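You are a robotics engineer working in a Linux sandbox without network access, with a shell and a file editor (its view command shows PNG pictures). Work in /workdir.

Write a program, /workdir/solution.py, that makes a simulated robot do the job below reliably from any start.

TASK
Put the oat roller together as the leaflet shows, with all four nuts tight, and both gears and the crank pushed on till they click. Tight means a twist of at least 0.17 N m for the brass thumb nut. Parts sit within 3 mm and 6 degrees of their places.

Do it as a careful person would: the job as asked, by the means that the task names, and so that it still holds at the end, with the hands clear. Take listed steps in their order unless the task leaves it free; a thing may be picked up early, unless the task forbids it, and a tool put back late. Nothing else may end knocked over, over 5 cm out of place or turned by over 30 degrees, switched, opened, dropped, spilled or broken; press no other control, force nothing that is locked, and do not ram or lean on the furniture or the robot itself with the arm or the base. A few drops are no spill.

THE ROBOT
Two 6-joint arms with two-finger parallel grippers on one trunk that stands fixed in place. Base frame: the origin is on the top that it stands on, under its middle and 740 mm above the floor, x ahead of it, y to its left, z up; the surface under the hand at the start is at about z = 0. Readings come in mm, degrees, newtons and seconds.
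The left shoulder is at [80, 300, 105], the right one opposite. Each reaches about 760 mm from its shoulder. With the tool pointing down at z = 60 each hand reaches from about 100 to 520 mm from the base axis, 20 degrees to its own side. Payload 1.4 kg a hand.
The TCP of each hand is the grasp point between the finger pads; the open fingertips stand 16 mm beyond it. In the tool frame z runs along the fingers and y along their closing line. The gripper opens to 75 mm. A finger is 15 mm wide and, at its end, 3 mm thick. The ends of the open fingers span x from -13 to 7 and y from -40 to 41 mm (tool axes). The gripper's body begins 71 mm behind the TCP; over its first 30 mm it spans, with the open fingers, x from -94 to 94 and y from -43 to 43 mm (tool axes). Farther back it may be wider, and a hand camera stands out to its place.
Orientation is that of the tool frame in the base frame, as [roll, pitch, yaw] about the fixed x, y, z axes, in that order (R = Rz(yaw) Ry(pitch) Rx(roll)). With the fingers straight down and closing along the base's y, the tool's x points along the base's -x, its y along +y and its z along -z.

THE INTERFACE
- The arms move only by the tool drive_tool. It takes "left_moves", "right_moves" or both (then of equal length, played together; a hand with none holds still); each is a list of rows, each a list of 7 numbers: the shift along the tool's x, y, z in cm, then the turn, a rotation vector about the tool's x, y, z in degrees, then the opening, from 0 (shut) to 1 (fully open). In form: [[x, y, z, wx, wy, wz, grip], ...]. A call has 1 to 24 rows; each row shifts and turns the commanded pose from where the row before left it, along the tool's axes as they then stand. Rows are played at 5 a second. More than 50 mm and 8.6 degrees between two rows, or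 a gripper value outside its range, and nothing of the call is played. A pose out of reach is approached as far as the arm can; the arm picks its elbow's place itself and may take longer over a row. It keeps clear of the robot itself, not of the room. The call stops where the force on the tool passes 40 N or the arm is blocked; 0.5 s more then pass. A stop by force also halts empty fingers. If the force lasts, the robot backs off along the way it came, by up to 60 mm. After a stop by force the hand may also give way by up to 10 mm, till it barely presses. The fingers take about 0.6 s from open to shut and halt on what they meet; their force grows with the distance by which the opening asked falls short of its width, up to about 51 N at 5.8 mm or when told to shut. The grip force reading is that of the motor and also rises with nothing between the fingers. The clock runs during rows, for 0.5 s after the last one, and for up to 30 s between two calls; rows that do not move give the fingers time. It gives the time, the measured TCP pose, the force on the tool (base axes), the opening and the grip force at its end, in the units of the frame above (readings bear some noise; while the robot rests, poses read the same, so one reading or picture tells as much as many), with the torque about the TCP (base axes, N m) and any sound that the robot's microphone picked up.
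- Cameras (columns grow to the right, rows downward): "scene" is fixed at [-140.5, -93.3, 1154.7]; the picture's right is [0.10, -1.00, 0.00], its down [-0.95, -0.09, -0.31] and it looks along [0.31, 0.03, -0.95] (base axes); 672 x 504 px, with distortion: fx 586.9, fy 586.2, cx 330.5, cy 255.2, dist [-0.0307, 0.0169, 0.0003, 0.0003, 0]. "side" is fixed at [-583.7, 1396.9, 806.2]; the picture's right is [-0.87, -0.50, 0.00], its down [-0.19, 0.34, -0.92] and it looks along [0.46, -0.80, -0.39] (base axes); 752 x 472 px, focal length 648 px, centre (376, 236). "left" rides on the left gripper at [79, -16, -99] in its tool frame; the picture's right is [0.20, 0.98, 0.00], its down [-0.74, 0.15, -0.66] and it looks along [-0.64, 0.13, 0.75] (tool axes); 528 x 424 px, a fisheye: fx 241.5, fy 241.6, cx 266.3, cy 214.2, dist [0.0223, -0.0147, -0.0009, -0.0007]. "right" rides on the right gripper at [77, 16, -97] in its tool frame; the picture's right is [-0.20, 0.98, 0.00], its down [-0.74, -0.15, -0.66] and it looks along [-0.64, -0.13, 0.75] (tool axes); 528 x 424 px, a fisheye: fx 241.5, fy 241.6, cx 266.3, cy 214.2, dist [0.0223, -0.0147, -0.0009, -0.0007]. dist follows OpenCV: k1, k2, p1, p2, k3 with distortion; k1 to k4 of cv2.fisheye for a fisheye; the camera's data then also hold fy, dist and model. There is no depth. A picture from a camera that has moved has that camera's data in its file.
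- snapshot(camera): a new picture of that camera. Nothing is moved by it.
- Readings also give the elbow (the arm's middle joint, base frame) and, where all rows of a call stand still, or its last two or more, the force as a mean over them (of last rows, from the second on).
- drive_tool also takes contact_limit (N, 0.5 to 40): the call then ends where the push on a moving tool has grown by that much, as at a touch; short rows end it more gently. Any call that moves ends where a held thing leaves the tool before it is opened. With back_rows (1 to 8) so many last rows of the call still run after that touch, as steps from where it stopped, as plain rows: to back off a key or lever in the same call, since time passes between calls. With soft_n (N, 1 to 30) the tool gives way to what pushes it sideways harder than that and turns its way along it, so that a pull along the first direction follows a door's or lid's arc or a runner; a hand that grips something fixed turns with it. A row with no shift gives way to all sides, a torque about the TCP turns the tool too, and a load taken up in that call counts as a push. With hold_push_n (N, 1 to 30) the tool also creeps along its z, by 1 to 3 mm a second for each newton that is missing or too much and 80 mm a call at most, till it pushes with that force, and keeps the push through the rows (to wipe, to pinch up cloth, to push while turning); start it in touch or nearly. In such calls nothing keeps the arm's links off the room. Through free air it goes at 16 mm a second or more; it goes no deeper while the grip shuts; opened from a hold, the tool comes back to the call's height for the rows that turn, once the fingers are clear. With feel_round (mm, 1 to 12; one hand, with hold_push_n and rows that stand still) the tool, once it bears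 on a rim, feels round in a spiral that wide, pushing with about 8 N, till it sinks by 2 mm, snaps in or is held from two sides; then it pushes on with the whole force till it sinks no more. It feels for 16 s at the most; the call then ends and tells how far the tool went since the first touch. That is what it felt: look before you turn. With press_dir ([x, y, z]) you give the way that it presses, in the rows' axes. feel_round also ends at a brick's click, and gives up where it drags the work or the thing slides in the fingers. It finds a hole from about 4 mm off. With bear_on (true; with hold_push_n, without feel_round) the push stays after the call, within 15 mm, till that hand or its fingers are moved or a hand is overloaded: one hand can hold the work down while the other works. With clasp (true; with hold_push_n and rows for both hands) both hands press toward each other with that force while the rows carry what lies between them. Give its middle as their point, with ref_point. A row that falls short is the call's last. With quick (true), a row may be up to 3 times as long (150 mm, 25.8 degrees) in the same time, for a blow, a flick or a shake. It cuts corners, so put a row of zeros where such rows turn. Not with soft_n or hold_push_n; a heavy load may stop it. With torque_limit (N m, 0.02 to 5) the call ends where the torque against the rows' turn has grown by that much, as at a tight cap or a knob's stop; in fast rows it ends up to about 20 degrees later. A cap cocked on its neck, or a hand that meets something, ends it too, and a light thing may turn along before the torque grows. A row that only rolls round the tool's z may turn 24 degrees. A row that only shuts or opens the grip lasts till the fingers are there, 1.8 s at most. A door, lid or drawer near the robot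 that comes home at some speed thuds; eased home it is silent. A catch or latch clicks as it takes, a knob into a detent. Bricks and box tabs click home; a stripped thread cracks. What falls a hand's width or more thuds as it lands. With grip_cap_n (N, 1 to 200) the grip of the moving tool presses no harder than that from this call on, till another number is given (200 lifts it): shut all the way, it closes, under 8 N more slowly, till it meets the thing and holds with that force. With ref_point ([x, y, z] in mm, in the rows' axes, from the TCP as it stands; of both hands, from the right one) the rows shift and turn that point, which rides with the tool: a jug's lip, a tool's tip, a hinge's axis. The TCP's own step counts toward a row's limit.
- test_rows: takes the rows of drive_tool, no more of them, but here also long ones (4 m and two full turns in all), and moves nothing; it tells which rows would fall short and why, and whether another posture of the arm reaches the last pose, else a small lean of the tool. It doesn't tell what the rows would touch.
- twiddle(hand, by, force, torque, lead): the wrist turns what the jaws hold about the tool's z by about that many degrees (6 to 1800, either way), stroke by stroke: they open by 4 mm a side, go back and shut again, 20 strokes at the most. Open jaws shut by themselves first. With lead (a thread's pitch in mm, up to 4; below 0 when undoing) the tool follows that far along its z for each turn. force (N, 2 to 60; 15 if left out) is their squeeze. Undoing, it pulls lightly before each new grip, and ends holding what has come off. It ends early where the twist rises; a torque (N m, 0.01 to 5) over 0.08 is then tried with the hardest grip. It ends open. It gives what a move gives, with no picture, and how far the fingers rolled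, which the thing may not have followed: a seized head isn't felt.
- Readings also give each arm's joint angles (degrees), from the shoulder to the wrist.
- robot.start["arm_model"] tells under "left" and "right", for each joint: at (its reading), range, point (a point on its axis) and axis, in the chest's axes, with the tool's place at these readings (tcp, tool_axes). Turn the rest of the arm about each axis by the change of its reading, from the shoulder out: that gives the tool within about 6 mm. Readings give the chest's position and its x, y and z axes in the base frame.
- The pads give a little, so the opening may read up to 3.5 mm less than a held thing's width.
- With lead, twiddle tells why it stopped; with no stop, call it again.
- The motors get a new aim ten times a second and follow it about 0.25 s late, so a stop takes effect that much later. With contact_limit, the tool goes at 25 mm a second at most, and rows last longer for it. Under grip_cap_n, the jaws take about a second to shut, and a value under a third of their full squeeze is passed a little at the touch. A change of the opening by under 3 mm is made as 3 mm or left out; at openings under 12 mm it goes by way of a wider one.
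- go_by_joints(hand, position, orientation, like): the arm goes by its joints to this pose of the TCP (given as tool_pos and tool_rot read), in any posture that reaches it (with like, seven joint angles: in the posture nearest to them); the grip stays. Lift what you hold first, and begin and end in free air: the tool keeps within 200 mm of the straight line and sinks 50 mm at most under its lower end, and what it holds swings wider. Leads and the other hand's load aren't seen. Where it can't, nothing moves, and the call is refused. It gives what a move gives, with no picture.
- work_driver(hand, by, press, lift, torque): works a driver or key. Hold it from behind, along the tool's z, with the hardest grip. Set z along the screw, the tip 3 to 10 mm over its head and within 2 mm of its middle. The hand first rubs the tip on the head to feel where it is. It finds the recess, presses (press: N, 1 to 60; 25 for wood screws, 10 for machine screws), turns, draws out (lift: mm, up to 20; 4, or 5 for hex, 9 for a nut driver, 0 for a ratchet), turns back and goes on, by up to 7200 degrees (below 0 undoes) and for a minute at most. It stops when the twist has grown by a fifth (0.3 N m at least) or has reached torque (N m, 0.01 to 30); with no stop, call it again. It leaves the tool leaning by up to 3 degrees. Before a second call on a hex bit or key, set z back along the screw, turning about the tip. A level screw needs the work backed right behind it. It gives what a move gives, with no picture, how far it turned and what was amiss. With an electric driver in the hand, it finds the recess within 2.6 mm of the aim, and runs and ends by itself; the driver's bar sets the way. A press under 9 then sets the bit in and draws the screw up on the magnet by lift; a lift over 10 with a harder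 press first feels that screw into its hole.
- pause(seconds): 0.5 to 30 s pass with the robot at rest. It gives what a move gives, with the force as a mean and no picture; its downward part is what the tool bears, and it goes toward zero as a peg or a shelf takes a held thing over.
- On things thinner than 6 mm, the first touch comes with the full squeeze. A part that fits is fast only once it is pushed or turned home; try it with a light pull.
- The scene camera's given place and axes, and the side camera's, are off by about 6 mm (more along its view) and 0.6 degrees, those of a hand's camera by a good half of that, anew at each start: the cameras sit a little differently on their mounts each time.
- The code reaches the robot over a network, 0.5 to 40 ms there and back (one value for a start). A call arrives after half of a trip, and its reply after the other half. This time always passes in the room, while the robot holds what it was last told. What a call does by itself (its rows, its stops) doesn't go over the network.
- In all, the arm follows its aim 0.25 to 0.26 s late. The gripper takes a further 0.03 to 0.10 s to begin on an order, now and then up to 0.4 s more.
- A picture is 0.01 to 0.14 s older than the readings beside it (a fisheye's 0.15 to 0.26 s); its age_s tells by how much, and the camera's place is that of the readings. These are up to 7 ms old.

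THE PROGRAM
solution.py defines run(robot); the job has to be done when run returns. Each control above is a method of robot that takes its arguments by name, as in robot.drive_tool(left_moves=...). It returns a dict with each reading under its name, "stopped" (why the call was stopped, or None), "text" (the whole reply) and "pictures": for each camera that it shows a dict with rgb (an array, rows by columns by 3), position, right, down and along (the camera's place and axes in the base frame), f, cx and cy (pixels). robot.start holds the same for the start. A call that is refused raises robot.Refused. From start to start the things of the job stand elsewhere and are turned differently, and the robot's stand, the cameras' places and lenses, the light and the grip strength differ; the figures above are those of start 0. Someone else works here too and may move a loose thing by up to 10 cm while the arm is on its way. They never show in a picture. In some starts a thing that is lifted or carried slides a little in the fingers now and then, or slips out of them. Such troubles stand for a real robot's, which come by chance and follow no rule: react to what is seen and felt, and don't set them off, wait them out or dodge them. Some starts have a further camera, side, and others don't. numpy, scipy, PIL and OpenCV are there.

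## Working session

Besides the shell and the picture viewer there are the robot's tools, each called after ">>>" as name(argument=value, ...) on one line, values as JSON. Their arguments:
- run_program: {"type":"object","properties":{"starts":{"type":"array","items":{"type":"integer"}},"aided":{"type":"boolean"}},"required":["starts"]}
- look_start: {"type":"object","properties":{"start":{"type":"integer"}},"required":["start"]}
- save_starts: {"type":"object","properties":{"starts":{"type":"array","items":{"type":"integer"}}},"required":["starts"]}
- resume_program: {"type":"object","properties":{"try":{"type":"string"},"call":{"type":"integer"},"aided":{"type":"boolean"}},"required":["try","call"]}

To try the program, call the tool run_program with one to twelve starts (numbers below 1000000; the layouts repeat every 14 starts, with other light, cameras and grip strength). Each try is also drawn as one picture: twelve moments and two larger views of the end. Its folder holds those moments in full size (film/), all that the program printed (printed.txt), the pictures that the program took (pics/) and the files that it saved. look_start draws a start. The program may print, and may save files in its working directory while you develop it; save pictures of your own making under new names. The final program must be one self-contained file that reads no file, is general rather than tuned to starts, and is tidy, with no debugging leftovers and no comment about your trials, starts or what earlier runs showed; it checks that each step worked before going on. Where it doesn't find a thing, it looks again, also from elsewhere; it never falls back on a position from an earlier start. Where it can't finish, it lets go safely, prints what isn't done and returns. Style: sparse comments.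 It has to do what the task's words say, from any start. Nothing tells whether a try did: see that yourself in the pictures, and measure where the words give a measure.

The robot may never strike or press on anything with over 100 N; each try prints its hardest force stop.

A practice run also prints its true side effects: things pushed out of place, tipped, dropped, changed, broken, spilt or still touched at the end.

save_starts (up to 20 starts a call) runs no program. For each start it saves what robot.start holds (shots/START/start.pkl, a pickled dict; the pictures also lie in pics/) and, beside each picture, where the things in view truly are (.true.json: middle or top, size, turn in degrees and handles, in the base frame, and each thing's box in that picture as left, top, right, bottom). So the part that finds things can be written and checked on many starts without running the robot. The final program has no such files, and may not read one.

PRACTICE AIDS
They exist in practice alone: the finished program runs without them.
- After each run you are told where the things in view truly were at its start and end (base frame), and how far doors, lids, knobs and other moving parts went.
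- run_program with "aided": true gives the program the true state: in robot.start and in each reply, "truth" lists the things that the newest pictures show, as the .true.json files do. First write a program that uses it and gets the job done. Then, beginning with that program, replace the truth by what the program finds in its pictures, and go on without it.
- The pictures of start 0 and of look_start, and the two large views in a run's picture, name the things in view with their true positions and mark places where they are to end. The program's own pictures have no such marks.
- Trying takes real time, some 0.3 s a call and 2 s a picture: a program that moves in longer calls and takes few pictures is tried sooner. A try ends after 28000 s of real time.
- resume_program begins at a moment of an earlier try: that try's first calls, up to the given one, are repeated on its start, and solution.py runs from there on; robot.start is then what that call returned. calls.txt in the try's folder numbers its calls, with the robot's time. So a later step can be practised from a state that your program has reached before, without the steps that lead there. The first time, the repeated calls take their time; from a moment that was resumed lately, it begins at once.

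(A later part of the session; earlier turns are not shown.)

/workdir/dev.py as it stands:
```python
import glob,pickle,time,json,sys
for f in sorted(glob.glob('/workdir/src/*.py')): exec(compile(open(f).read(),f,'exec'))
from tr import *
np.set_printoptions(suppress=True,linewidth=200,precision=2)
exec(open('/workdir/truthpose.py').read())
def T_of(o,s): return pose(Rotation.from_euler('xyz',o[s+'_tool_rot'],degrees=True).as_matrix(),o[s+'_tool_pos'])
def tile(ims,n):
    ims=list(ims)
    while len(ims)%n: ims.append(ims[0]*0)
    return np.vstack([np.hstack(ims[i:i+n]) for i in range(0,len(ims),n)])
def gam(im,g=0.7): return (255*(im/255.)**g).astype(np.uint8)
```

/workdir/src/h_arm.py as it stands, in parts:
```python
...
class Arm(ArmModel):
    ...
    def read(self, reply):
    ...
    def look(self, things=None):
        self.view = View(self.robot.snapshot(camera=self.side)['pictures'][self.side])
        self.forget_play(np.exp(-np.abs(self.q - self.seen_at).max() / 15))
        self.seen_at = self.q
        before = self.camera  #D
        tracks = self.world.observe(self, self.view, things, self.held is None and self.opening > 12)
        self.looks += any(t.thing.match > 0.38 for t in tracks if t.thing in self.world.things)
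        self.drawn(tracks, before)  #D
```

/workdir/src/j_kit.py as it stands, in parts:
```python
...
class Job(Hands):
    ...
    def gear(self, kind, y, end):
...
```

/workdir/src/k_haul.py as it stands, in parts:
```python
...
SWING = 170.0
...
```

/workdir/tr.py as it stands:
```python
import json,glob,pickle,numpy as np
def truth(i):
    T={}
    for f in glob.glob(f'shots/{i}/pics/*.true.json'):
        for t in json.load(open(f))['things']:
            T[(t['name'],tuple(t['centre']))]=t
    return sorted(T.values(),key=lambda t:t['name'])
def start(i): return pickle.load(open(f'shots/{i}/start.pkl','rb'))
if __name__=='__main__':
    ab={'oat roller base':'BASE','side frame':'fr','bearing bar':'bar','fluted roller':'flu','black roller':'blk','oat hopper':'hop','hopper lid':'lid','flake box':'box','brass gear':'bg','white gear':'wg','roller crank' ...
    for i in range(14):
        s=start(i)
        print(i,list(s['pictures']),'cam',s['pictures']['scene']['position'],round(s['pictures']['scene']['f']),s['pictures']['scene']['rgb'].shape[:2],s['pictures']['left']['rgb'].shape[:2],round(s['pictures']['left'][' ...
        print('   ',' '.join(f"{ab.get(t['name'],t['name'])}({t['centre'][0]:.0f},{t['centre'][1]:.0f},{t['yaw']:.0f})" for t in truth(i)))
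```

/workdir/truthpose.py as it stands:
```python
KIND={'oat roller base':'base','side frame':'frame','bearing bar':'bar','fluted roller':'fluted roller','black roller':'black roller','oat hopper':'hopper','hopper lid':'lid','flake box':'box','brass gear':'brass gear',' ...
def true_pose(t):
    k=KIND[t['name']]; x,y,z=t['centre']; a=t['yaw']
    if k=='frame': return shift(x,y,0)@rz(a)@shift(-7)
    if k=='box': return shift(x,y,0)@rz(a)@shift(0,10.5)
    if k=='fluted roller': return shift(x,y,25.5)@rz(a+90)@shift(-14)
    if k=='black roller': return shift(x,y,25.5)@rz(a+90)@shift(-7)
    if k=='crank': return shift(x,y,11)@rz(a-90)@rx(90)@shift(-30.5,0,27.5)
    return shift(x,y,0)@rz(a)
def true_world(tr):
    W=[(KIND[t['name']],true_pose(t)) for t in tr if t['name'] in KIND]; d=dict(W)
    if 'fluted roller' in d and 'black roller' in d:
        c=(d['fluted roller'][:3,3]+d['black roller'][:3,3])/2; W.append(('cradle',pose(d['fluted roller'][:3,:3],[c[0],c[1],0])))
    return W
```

>>> run_program(starts=[7,12,11,13], aided=true)

```text
start 7: the program ran to its end; ended at 86 s after 56 calls; force stops 1, the hardest at 40 N; side effects: none; picture: runs/020_start7/film.png
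truly, at the start (base frame, mm): oat roller base middle [703.0, -115.0, 62.0], turned 42.0 degrees; side frame middle [320.0, -213.0, 41.0], turned -88.0 degrees; bearing bar middle [345.0, 214.0, 11.0], turned -18.0 degrees; side frame middle [148.0, 1.0, 41.0], turned -143.0 degrees; bearing bar middle [-65.0, 127.0, 11.0], turned 33.0 degrees; fluted roller middle [557.0, -321.0, 26.0], turned -112.0 degrees; black roller middle [573.0, -262.0, 26.0], turned -112.0 degrees; oat hopper middle [424.0, -101.0, 38.0], turned 121.0 degrees; hopper lid middle [693.0, -438.0, 17.0], turned -46.0 degrees; flake box middle [449.0, 107.0, 20.0], turned -144.0 degrees; brass gear middle [456.0, -215.0, 6.0], turned -83.0 degrees; white gear middle [357.0, -358.0, 6.0], turned -174.0 degrees; roller crank middle [573.0, -528.0, 11.0], turned 38.0 degrees; brass thumb nut middle [114.0, -108.0, 8.0], turned 134.0 degrees; brass thumb nut middle [235.0, -122.0, 8.0], turned 141.0 degrees; brass thumb nut middle [323.0, -55.0, 8.0], turned 141.0 degrees
truly, at the end (base frame, mm): oat roller base middle [649.0, -78.0, 62.0], turned 26.0 degrees; side frame middle [320.0, -213.0, 41.0], turned -88.0 degrees; bearing bar middle [345.0, 214.0, 11.0], turned -18.0 degrees; side frame middle [148.0, 1.0, 41.0], turned -143.0 degrees; bearing bar middle [-65.0, 127.0, 11.0], turned 33.0 degrees; fluted roller middle [557.0, -321.0, 26.0], turned -112.0 degrees; black roller middle [573.0, -262.0, 26.0], turned -112.0 degrees; oat hopper middle [424.0, -101.0, 38.0], turned 121.0 degrees; hopper lid middle [693.0, -438.0, 17.0], turned -46.0 degrees; flake box middle [449.0, 107.0, 20.0], turned -144.0 degrees; brass gear middle [456.0, -215.0, 6.0], turned -83.0 degrees; white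 gear middle [357.0, -358.0, 6.0], turned -174.0 degrees; roller crank middle [573.0, -528.0, 11.0], turned 38.0 degrees; brass thumb nut middle [114.0, -108.0, 8.0], turned 134.0 degrees; brass thumb nut middle [235.0, -122.0, 8.0], turned 141.0 degrees; brass thumb nut middle [323.0, -55.0, 8.0], turned 141.0 degrees

start 12: the program ran to its end; ended at 146 s after 85 calls; force stops 0; side effects: none; picture: runs/020_start12/film.png
truly, at the start (base frame, mm): oat roller base middle [338.0, -169.0, 62.0], turned -45.0 degrees; side frame middle [171.0, -228.0, 41.0], turned -54.0 degrees; bearing bar middle [-34.0, 127.0, 11.0], turned 62.0 degrees; side frame middle [223.0, -15.0, 41.0], turned -97.0 degrees; bearing bar middle [315.0, 139.0, 11.0], turned 18.0 degrees; fluted roller middle [493.0, -412.0, 26.0], turned -106.0 degrees; black roller middle [502.0, -352.0, 26.0], turned -106.0 degrees; oat hopper middle [295.0, -383.0, 38.0], turned -138.0 degrees; hopper lid middle [767.0, -161.0, 17.0], turned -80.0 degrees; flake box middle [501.0, -120.0, 20.0], turned 25.0 degrees; brass gear middle [789.0, -500.0, 6.0], turned -153.0 degrees; white gear middle [772.0, -384.0, 6.0], turned 108.0 degrees; roller crank middle [619.0, -583.0, 11.0], turned 52.0 degrees; brass thumb nut middle [129.0, 226.0, 8.0], turned -2.0 degrees; brass thumb nut middle [170.0, 116.0, 8.0], turned -143.0 degrees; brass thumb nut middle [421.0, 26.0, 8.0], turned -109.0 degrees
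truly, at the end (base frame, mm): oat roller base middle [334.0, -214.0, 62.0], turned -112.0 degrees; side frame middle [171.0, -228.0, 41.0], turned -54.0 degrees; bearing bar middle [-34.0, 127.0, 11.0], turned 62.0 degrees; side frame middle [223.0, -15.0, 41.0], turned -97.0 degrees; bearing bar middle [315.0, 139.0, 11.0], turned 18.0 degrees; fluted roller middle [493.0, -412.0, 26.0], turned -106.0 degrees; black roller middle [502.0, -352.0, 26.0], turned -106.0 degrees; oat hopper middle [295.0, -383.0, 38.0], turned -138.0 degrees; hopper lid middle [756.0, -163.0, 17.0], turned -81.0 degrees; flake box middle [501.0, -120.0, 20.0], turned 25.0 degrees; brass gear middle [789.0, -500.0, 6.0], turned -153.0 degrees; white gear middle [699.0, -373.0, 6.0], turned 105.0 degrees; roller crank middle [619.0, -583.0, 11.0], turned 52.0 degrees; brass thumb nut middle [129.0, 226.0, 8.0], turned -2.0 degrees; brass thumb nut middle [170.0, 116.0, 8.0], turned -143.0 degrees; brass thumb nut middle [421.0, 26.0, 8.0], turned -109.0 degrees

start 11: the program ran to its end; ended at 49 s after 26 calls; force stops 0; side effects: none; picture: runs/020_start11/film.png
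truly, at the start (base frame, mm): oat roller base middle [288.0, -434.0, 62.0], turned -157.0 degrees; side frame middle [160.0, -213.0, 41.0], turned -40.0 degrees; bearing bar middle [139.0, 52.0, 11.0], turned -107.0 degrees; side frame middle [97.0, -120.0, 41.0], turned -113.0 degrees; bearing bar middle [298.0, -128.0, 11.0], turned -89.0 degrees; fluted roller middle [427.0, -568.0, 26.0], turned -162.0 degrees; black roller middle [482.0, -542.0, 26.0], turned -162.0 degrees; oat hopper middle [694.0, -324.0, 38.0], turned -145.0 degrees; hopper lid middle [764.0, -534.0, 17.0], turned 108.0 degrees; flake box middle [453.0, -271.0, 20.0], turned 108.0 degrees; brass gear middle [532.0, -408.0, 6.0], turned 120.0 degrees; white gear middle [701.0, -676.0, 6.0], turned -70.0 degrees; roller crank middle [552.0, -639.0, 11.0], turned 34.0 degrees; brass thumb nut middle [19.0, 120.0, 8.0], turned -29.0 degrees; brass thumb nut middle [399.0, -20.0, 8.0], turned -35.0 degrees; brass thumb nut middle [292.0, 122.0, 8.0], turned -176.0 degrees
truly, at the end (base frame, mm): oat roller base middle [288.0, -434.0, 62.0], turned -157.0 degrees; side frame middle [160.0, -213.0, 41.0], turned -40.0 degrees; bearing bar middle [139.0, 52.0, 11.0], turned -107.0 degrees; side frame middle [97.0, -120.0, 41.0], turned -113.0 degrees; bearing bar middle [298.0, -128.0, 11.0], turned -89.0 degrees; fluted roller middle [427.0, -568.0, 26.0], turned -162.0 degrees; black roller middle [482.0, -542.0, 26.0], turned -162.0 degrees; oat hopper middle [694.0, -324.0, 38.0], turned -145.0 degrees; hopper lid middle [762.0, -533.0, 17.0], turned 109.0 degrees; flake box middle [453.0, -271.0, 20.0], turned 108.0 degrees; brass gear middle [532.0, -408.0, 6.0], turned 120.0 degrees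; white gear middle [668.0, -654.0, 6.0], turned -66.0 degrees; roller crank middle [544.0, -635.0, 11.0], turned 34.0 degrees; brass thumb nut middle [19.0, 120.0, 8.0], turned -29.0 degrees; brass thumb nut middle [399.0, -20.0, 8.0], turned -35.0 degrees; brass thumb nut middle [292.0, 122.0, 8.0], turned -176.0 degrees

start 13: the program ran to its end; ended at 46 s after 25 calls; force stops 0; side effects: none; picture: runs/020_start13/film.png
truly, at the start (base frame, mm): oat roller base middle [498.0, -59.0, 62.0], turned 46.0 degrees; side frame middle [263.0, -83.0, 41.0], turned -118.0 degrees; bearing bar middle [269.0, -317.0, 11.0], turned -127.0 degrees; side frame middle [119.0, -17.0, 41.0], turned -48.0 degrees; bearing bar middle [89.0, 105.0, 11.0], turned 144.0 degrees; fluted roller middle [455.0, -325.0, 26.0], turned -118.0 degrees; black roller middle [477.0, -269.0, 26.0], turned -118.0 degrees; oat hopper middle [684.0, -110.0, 38.0], turned 40.0 degrees; hopper lid middle [742.0, -273.0, 17.0], turned 1.0 degrees; flake box middle [389.0, 45.0, 20.0], turned 142.0 degrees; brass gear middle [555.0, -212.0, 6.0], turned 144.0 degrees; white gear middle [323.0, -260.0, 6.0], turned -14.0 degrees; roller crank middle [760.0, -437.0, 11.0], turned 54.0 degrees; brass thumb nut middle [166.0, -163.0, 8.0], turned -11.0 degrees; brass thumb nut middle [188.0, 325.0, 8.0], turned 95.0 degrees; brass thumb nut middle [189.0, 65.0, 8.0], turned 16.0 degrees
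truly, at the end (base frame, mm): oat roller base middle [498.0, -59.0, 62.0], turned 46.0 degrees; side frame middle [263.0, -83.0, 41.0], turned -118.0 degrees; bearing bar middle [269.0, -317.0, 11.0], turned -127.0 degrees; side frame middle [119.0, -17.0, 41.0], turned -48.0 degrees; bearing bar middle [89.0, 105.0, 11.0], turned 144.0 degrees; fluted roller middle [455.0, -325.0, 26.0], turned -118.0 degrees; black roller middle [477.0, -269.0, 26.0], turned -118.0 degrees; oat hopper middle [684.0, -110.0, 38.0], turned 40.0 degrees; hopper lid middle [742.0, -273.0, 17.0], turned 1.0 degrees; flake box middle [389.0, 45.0, 20.0], turned 142.0 degrees; brass gear middle [555.0, -212.0, 6.0], turned 144.0 degrees; white gear middle [323.0, -260.0, 6.0], turned -14.0 degrees; roller crank middle [663.0, -416.0, 11.0], turned 54.0 degrees; brass thumb nut middle [166.0, -163.0, 8.0], turned -11.0 degrees; brass thumb nut middle [188.0, 325.0, 8.0], turned 95.0 degrees; brass thumb nut middle [189.0, 65.0, 8.0], turned 16.0 degrees
```

```bash
cd /workdir; for s in 7 12 11 13; do echo == $s; grep -v -E "  look|settle" runs/020_start$s/log.txt | cut -c1-200; done
```

```text
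== 7
0 1 things 17
4 10 PICK base right [ 706. -114.    0.] tool z [ 0.69  0.14 -0.71] x [-0.69 -0.14 -0.71] centre [-39.  42. 100.] cost 0.67 1.26 6
13 34 lift 16 5.1 [1.54 0.24 4.83] [ 10.61   4.39 -10.52] [-0.02 -0.01 -0.01] 0.6
14 38    ! ['stopped in row 8 (right hand): the force on the tool passed its limit at 40 N (the readings are from after the stop); the commanded pose is now the measured one']
14 38 hauled 5.1 [33.87  9.54 -1.87] [-3.4 -0.7 -5.9] [ 0.11 -0.19  0.04] 4.3
18 46 after [ 692.66 -113.58   43.11] [ 692.32 -113.11   44.67] 0.4847916990891579 from [ 706.69 -111.13   41.22] stud [-39.  42.] step [-14.19  -4.32]
19 47 TRUTH [('base', [690.0, -118.0, 62.0], 45.0)]
19 48 PICK base right [ 692. -113.   -0.] tool z [ 0.68  0.18 -0.71] x [-0.68 -0.18 -0.71] centre [-39.  42. 100.] cost 0.67 0.88 6
26 66 lift 16 5.1 [1.86 0.53 4.67] [  0.54   0.64 -11.6 ] [ 0.03 -0.23 -0.01] 0.2
27 70 hauled 5.3 [14.77  3.5   3.41] [ 15.33   4.51 -16.76] [ 0.15 -0.29  0.04] 3.4
31 82 after [ 659.51 -120.4    48.55] [ 655.56 -120.08   51.96] 0.49685730830639124 from [ 692.77 -113.46   44.76] stud [-39.  42.] step [-33.29 -10.73]
32 84 TRUTH [('base', [652.0, -125.0, 62.0], 53.0)]
32 84 PICK base right [ 656. -120.   -0.] tool z [ 0.44  0.56 -0.71] x [-0.44 -0.56 -0.71] centre [-39.  42. 100.] cost 0.67 1.31 6
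36 90 tion.py", line 2094, in go
    try: f(job,*a)
         ~^^^^^^^^
  File "solution.py", line 1894, in haul
    spare = self.grasp(arm, base, choices, i)
  File "solution.py", line 1440, in grasp
    self.sight(arm, thing)
    ~~~~~~~~~~^^^^^^^^^^^^
  File "solution.py", line 1428, in sight
    raise Trouble('the %s is not where it was' % thing.kind)
<run_path>.Trouble: the base is not where it was

37 91 TRUTH [('base', [652.0, -125.0, 62.0], 53.0)]
37 91 PICK base right [ 652. -124.   -0.] tool z [ 0.43  0.56 -0.71] x [-0.43 -0.56 -0.71] centre [-39.  42. 100.] cost 0.67 1.27 6
49 117 lift 16 5.8 [0.57 6.36 5.51] [ -6.8   -2.86 -16.91] [-0.11 -0.11 -0.04] 0.8
50 125 hauled 5.4 [7.83 6.72 3.98] [  5.21  -3.09 -14.15] [ 0.13 -0.02  0.09] 3.0
55 143 after [650.56 -72.43  26.95] [647.66 -77.21  25.27] 0.6338090876022711 from [ 652.06 -123.94   52.58] stud [-39.  42.] step [ 1.76 76.73]
56 144 TRUTH [('base', [649.0, -78.0, 62.0], 26.0)]
== 12
0 1 things 17
4 11 PICK base left [ 338. -170.    0.] tool z [ 0.13 -0.48 -0.87] x [-0.22  0.84 -0.5 ] centre [-39. -42. 100.] cost 0.3 0.64 6
14 36 lift 16 5.8 [1.64 3.2  3.3 ] [ -1.13   3.05 -19.67] [-0.2   0.1   0.01] 1.1
15 42 hauled 5.8 [ 1.17 -4.37  0.27] [  3.49 -11.67 -13.48] [-0.21  0.09 -0.02] 1.3
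19 52 after [ 334.03 -132.49  -63.81] [ 330.94 -133.05  -65.  ] 0.6972010117610374 from [ 337.04 -169.98  -45.12] stud [-39 -42] step [-0.64 55.94]
20 53 TRUTH [('base', [332.0, -134.0, 62.0], -65.0)]
20 54 PICK base right [ 331. -133.   -0.] tool z [ 0.29  0.41 -0.87] x [-0.5  -0.71 -0.5 ] centre [ 39.  42. 100.] cost 0.3 0.5 6
29 78 lift 16 5.8 [-0.44 -3.71  2.23] [  0.83   0.93 -16.49] [ 0.26  0.01 -0.01] 1.1
30 81 lift 20 5.8 [-0.65 -4.71  2.43] [  1.28   0.86 -15.32] [0.08 0.23 0.04] 1.3
31 84 lift 24 5.8 [-0.86 -4.71  2.93] [ -2.02  -0.64 -17.92] [0.15 0.14 0.05] 1.1
32 87 lift 28 5.8 [ 0.03 -3.81  4.53] [  1.82   1.92 -19.05] [ 0.05 -0.02 -0.05] 0.8
33 95 hauled 5.8 [ 0.87 -0.27  0.49] [ -2.11   4.11 -24.27] [-0.1  -0.26  0.04] 0.6
37 110 after [ 319.06 -195.68  -94.48] [ 318.66 -194.05  -97.77] 0.6590783643576479 from [ 330.65 -134.06  -64.91] stud [39 42] step [-27.33 -86.28]
38 111 TRUTH [('base', [320.0, -193.0, 62.0], -98.0)]
38 111 PICK base right [ 319. -194.   -0.] tool z [ 0.24  0.1  -0.97] x [-0.89 -0.37 -0.26] centre [-39.  42. 100.] cost 0.07 0.8 6
48 131 lift 16 5.8 [ 1.14 -1.44  2.71] [  2.92   2.54 -13.87] [ 0.32  0.25 -0.01] 0.8
49 134 lift 20 5.8 [ 1.73 -2.24  3.82] [ -1.85   0.43 -17.74] [ 0.4  -0.08  0.02] 0.7
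50 140 hauled 5.8 [-1.74 -2.54 -0.16] [ -4.75   0.45 -20.37] [0.35 0.06 0.01] 0.7
54 152 after [ 333.61 -216.61 -111.47] [ 332.79 -214.58 -112.43] 0.646243039644934 from [ 318.87 -193.56  -97.64] stud [-39  42] step [ 21.29 -35.2 ]
55 153 TRUTH [('base', [334.0, -214.0, 62.0], -112.0)]
55 156 DRAW lid [ 769. -161.    0.] [[-0.31, 0.92, -0.23], [0.41, 0.34, 0.84], [0.86, 0.17, -0.48]] [  5.56 -31.51  10.8 ] [-120.42  -23.58    0.  ]
60 168 over [-0.17 -0.73  4.78] [ 0.07 -0.06  1.2 ] [ 5.52 57.01 68.89 -7.48 85.29 72.88] None
61 172 pressed [-0.36  0.32 -1.75] [-3.87 -0.97  4.71] None
62 177 drawn [-126.44  -25.24  -12.43] [ 3.96  0.82 -0.13] None
64 180 after [ 648.02 -184.99    0.03] 0.14866579782878278
65 181 TRUTH [('lid', [756.0, -163.0, 17.0], -81.0)]
65 183 DRAW white gear [ 774. -385.    0.] [[-0.26, 0.74, -0.62], [0.42, 0.66, 0.62], [0.87, -0.1, -0.48]] [ 1.74  9.85 12.  ] [-117.92   13.98    0.  ]
70 193 over [-1.22  0.18  2.88] [-0.01  0.11  0.6 ] [-10.47  63.55  51.32   3.66  86.74  43.01] None
71 198 pressed [-2.93  0.25 -3.39] [-1.53  0.4   4.9 ] None
72 204 drawn [-124.63   13.85  -13.56] [ 4.39 -0.72 -0.03] None
74 208 after [ 695.46 -373.36    0.03] 0.8750180083254361
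75 209 TRUTH [('white gear', [699.0, -373.0, 6.0], 105.0)]
75 210 DRAW brass gear [ 790. -500.   -0.] [[0.35, 0.9, -0.24], [0.45, 0.06, 0.89], [0.82, -0.42, -0.39]] [ 6.89 -5.79 12.  ] [-57.87  15.85   0.  ]
80 220 over [-1.38  0.18  1.29] [ 1.66 -0.42  0.28] [-16.92  69.78  48.99  -5.93  99.67  79.19] None
81 227 pressed [-1.87  0.43 -3.92] [ 1.05 -0.13  4.05] None
82 230 drawn [-62.09  15.44 -14.42] [ 4.87 -1.1   0.5 ] None
84 234 after [ 731.78 -484.18   -0.01] 0.030293398895149766
85 235 TRUTH [('brass gear', [789.0, -500.0, 6.0], -153.0)]
== 11
0 0 things 17
4 10 DRAW lid [ 763. -534.    0.] [[-0.14, -0.97, 0.2], [-0.68, -0.05, -0.73], [0.72, -0.24, -0.66]] [24.51 20.57 10.8 ] [-133.99   44.68    0.  ]
10 28 over [1.01 0.63 3.35] [-0.7   0.49  0.07] [ -14.91   67.7    42.07   20.72   91.05 -101.9 ] None
11 31 pressed [-1.88 -0.02 -1.93] [-3.18  1.23  3.26] None
12 37 drawn [-141.04   45.62  -11.47] [ 3.68 -1.53  0.45] None
14 40 after [ 631.09 -490.11    0.  ] 0.1242576163766667
15 41 TRUTH [('lid', [762.0, -533.0, 17.0], 109.0)]
15 42 DRAW white gear [ 700. -675.    0.] [[0.56, 0.8, -0.23], [0.52, -0.12, 0.84], [0.65, -0.59, -0.48]] [-7.66 -6.43 12.  ] [-51.75  30.36   0.  ]
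21 59 over [-1.38 -0.67  2.98] [-0.12 -0.03  0.47] [-32.56  67.48  47.48   4.01  97.55  80.45] None
22 65 pressed [-2.06  0.37 -3.11] [ 0.15 -0.09  3.73] None
23 71 drawn [-56.96  32.88 -12.75] [ 4.13 -2.85  1.41] None
25 75 after [ 666.19 -652.83    0.02] 0.8025707256839413
26 76 TRUTH [('white gear', [668.0, -654.0, 6.0], -66.0)]
== 13
0 0 things 17
4 12 DRAW lid [ 743. -274.   -0.] [[-0.4, 0.69, -0.6], [0.35, 0.72, 0.6], [0.85, 0.03, -0.53]] [-32.    0.   10.8] [-83.08  -3.11   0.  ]
10 28 over [ 1.1  -0.75  2.54] [-3.52 -0.33  1.11] [-1.04 52.13 71.31  0.25 87.95 43.43] None
11 33 pressed [-0.91  1.06 -1.74] [ 1.92 -0.29  4.52] None
12 38 drawn [-90.3   -4.01 -10.97] [4.29 0.57 0.61] None
14 42 after [ 659.81 -277.08   -0.02] 0.13564740302508946
15 43 TRUTH [('lid', [742.0, -273.0, 17.0], 1.0)]
15 44 DRAW crank [ 718. -440.   11.] [[-0.07, -0.97, -0.24], [-0.33, 0.25, -0.91], [0.94, 0.02, -0.34]] [ 30.  11. -55.] [-110.18   21.42    0.  ]
20 61 over [-0.44  0.63  3.58] [ 0.53 -0.06  0.78] [ -6.82  63.91  61.26 -13.68  83.14 -77.75] None
21 64 pressed [-1.13  0.12 -4.19] [ 0.85 -0.48  3.69] None
22 71 drawn [-113.61   22.8    -8.31] [ 3.44 -1.11  1.48] None
24 75 after [ 621.19 -419.11   10.93] 0.5318919124349378
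25 76 TRUTH [('crank', [663.0, -416.0, 11.0], 54.0)]
```

```bash
cd /workdir
grep -E "look" runs/020_start7/log.txt | cut -c1-150 | head -20; python3 - <<'E'
import cv2,numpy as np
ims=[cv2.resize(cv2.imread('/workdir/runs/020_start7/ov/%d.jpg'%i),None,fx=.75,fy=.75,interpolation=cv2.INTER_AREA) for i in (31,36)]
cv2.imwrite('/tmp/a.png',np.hstack(ims))
E
```

```text
1 2   look left pic1 [11.4  2.1] bar87 hop81 box78 F95
2 3   look left pic2 [0.2 0. ] bar87 hop82 box80 F95
3 5   look right pic3 [8.7 2.7] bas61 fra74 flu74 bla70 hop62 lid78 box84 bra80 whi72 cra65 cra60 F92
4 7   look right pic4 [0.2 0. ] bas78 fra75 flu70 bla67 hop61 lid91 box79 bra80 whi69 cra68 cra60 F92
7 18   look right pic7 [6.1 0.8] bas49 bla61 lid73 cra53 F91
9 20   look right pic9 [1.2 0.1] bas46 bla59 lid80 cra69 F95
18 46   look right pic18 [0.7 0.3] bas45 bla71 lid75 cra52 F95
21 50   look right pic21 [1.  0.1] bas47 bla65 lid73 cra46 F95
23 53   look right pic23 [0.6 0.1] bas47 bla62 lid86 cra57 F94
31 82   look right pic31 [0.5 0.2] bas47 flu85 bla45 lid72 cra47 F92
34 88   look right pic34 [4.3 0.8] bas54 bar56 bla91 hop80 box65 cra46 F90
36 90   look right pic36 [1.  0.2] bas29 bar48 hop48 box60 F92
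39 94   look right pic39 [0.8 0.2] bas58 bar61 bla91 hop80 box62 cra59 F92
41 96   look right pic41 [2.  0.3] bas54 bar34 hop82 box56 F92
55 142   look right pic55 [2.1 0.5] bas60 box81 F97
```

View /tmp/a.png

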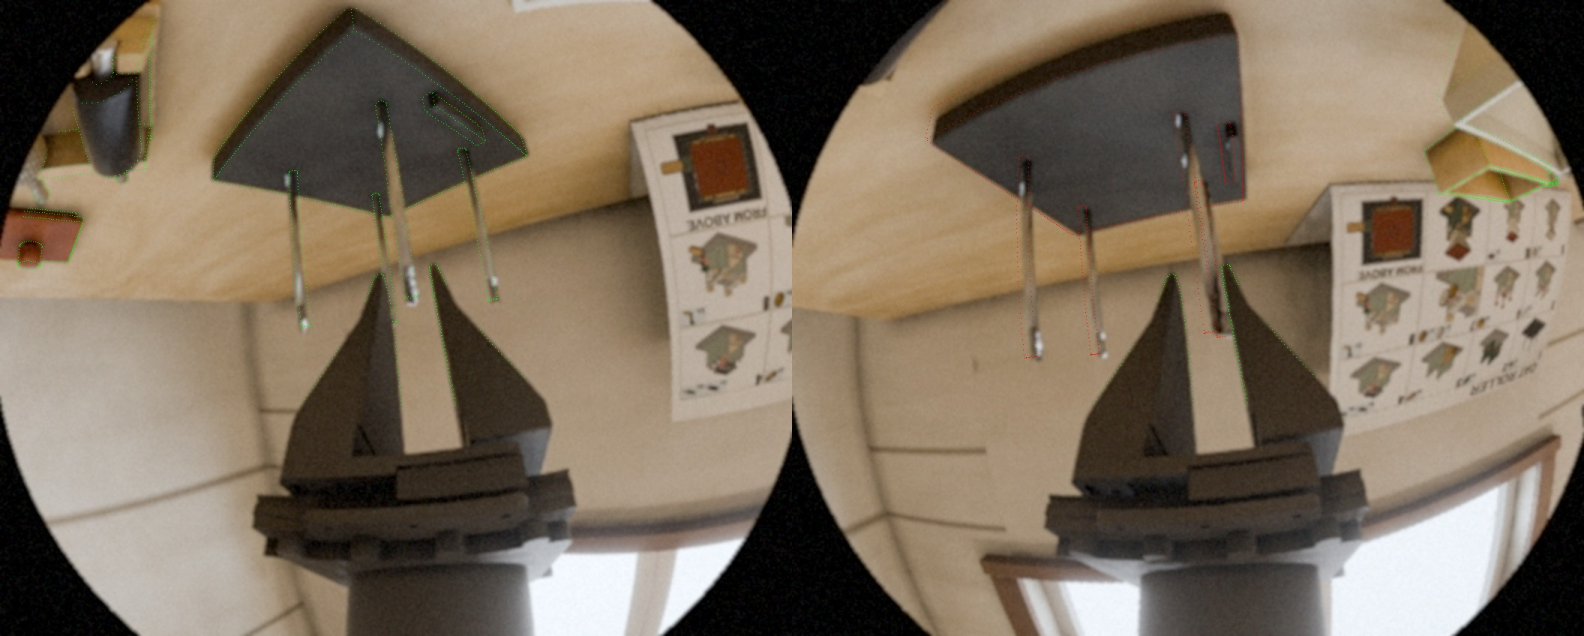

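```bash
cd /workdir; python3 - <<'E'
exec(open('dev.py').read())
ims=[]
for i in (0,1,2,3,5,6,7,8,9,10,11,12,13,16,21,27):
    im=start(i)['pictures']['scene']['rgb'][...,::-1]
    im=cv2.resize(im,(470,352),interpolation=cv2.INTER_AREA).copy(); cv2.putText(im,str(i),(5,20),0,0.7,(0,0,255),2); ims.append(im)
cv2.imwrite('/tmp/a.png',tile(ims,4))
E
```

```text
(no output)
```

View /tmp/a.png

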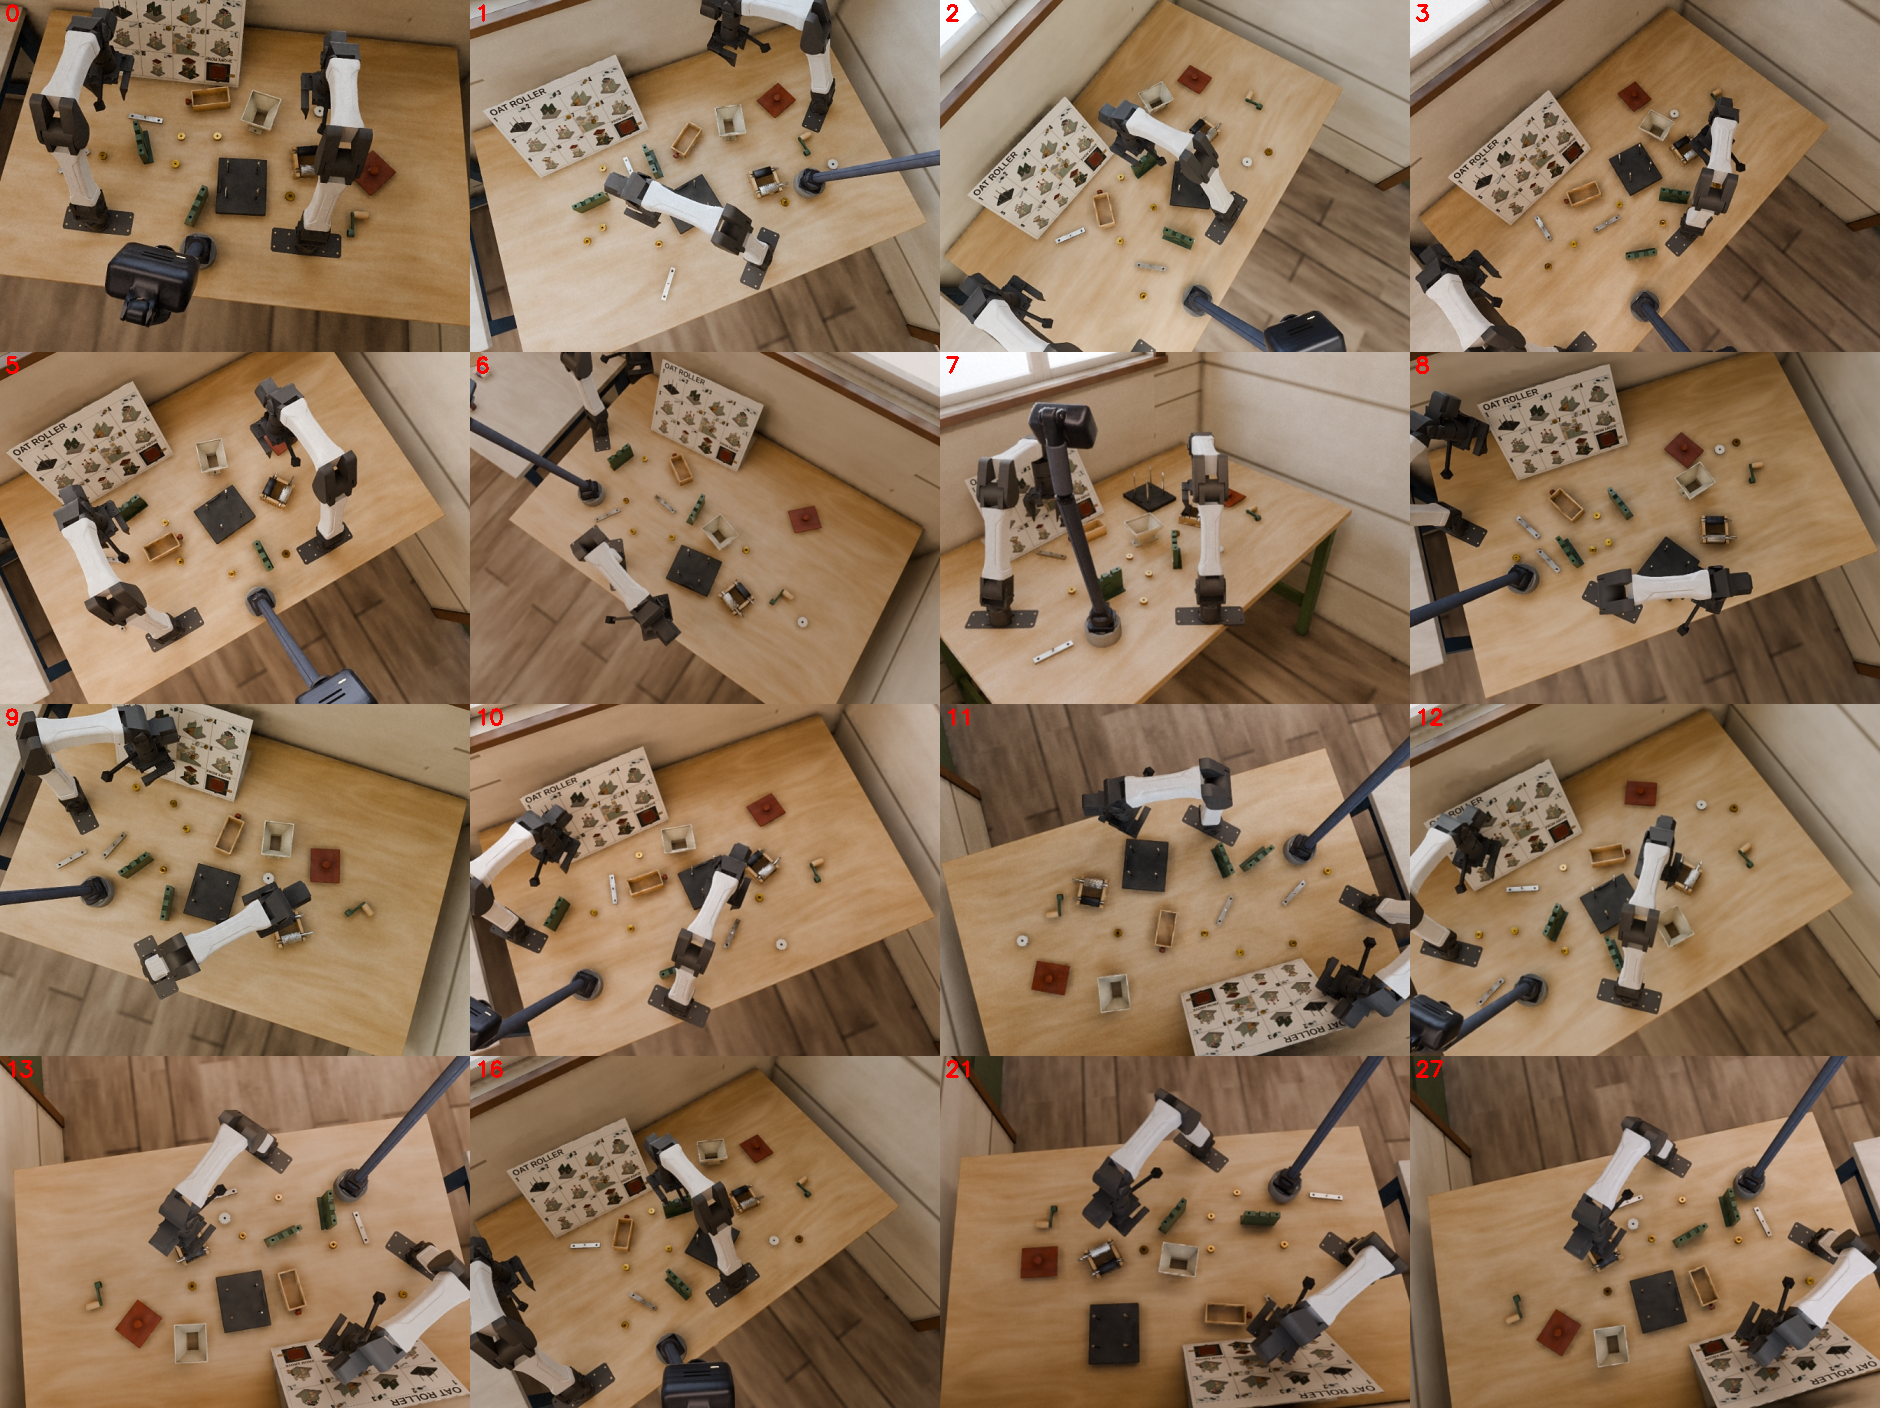

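```bash
cd /workdir && wc -l src/*.py *.py && cat mk.sh
```

```text
   231 src/a_geom.py
   137 src/b_shape.py
    66 src/c_view.py
   124 src/d_parts.py
   396 src/e_world.py
   226 src/g_plan.py
   125 src/h_arm.py
   264 src/i_job.py
   272 src/j_kit.py
   119 src/k_haul.py
   108 src/z_dev.py
    40 ba1.py
    55 ba2.py
    21 ba_lib.py
    10 col.py
    11 dev.py
    68 dims.py
    27 e.py
    43 exp_lib.py
    51 fing.py
    21 kin1.py
    18 kin2.py
    12 kin3.py
    31 lib0.py
     4 m1.py
    15 m2.py
    18 m3.py
     6 m4.py
    38 mock.py
     7 ov.py
     5 ov2.py
  2109 solution.py
    14 t1.py
     6 t2.py
    29 t3.py
    15 t4.py
    14 tr.py
    14 truthpose.py
    15 vw.py
  4785 total
cat src/*.py truthpose.py e.py > solution.py
```

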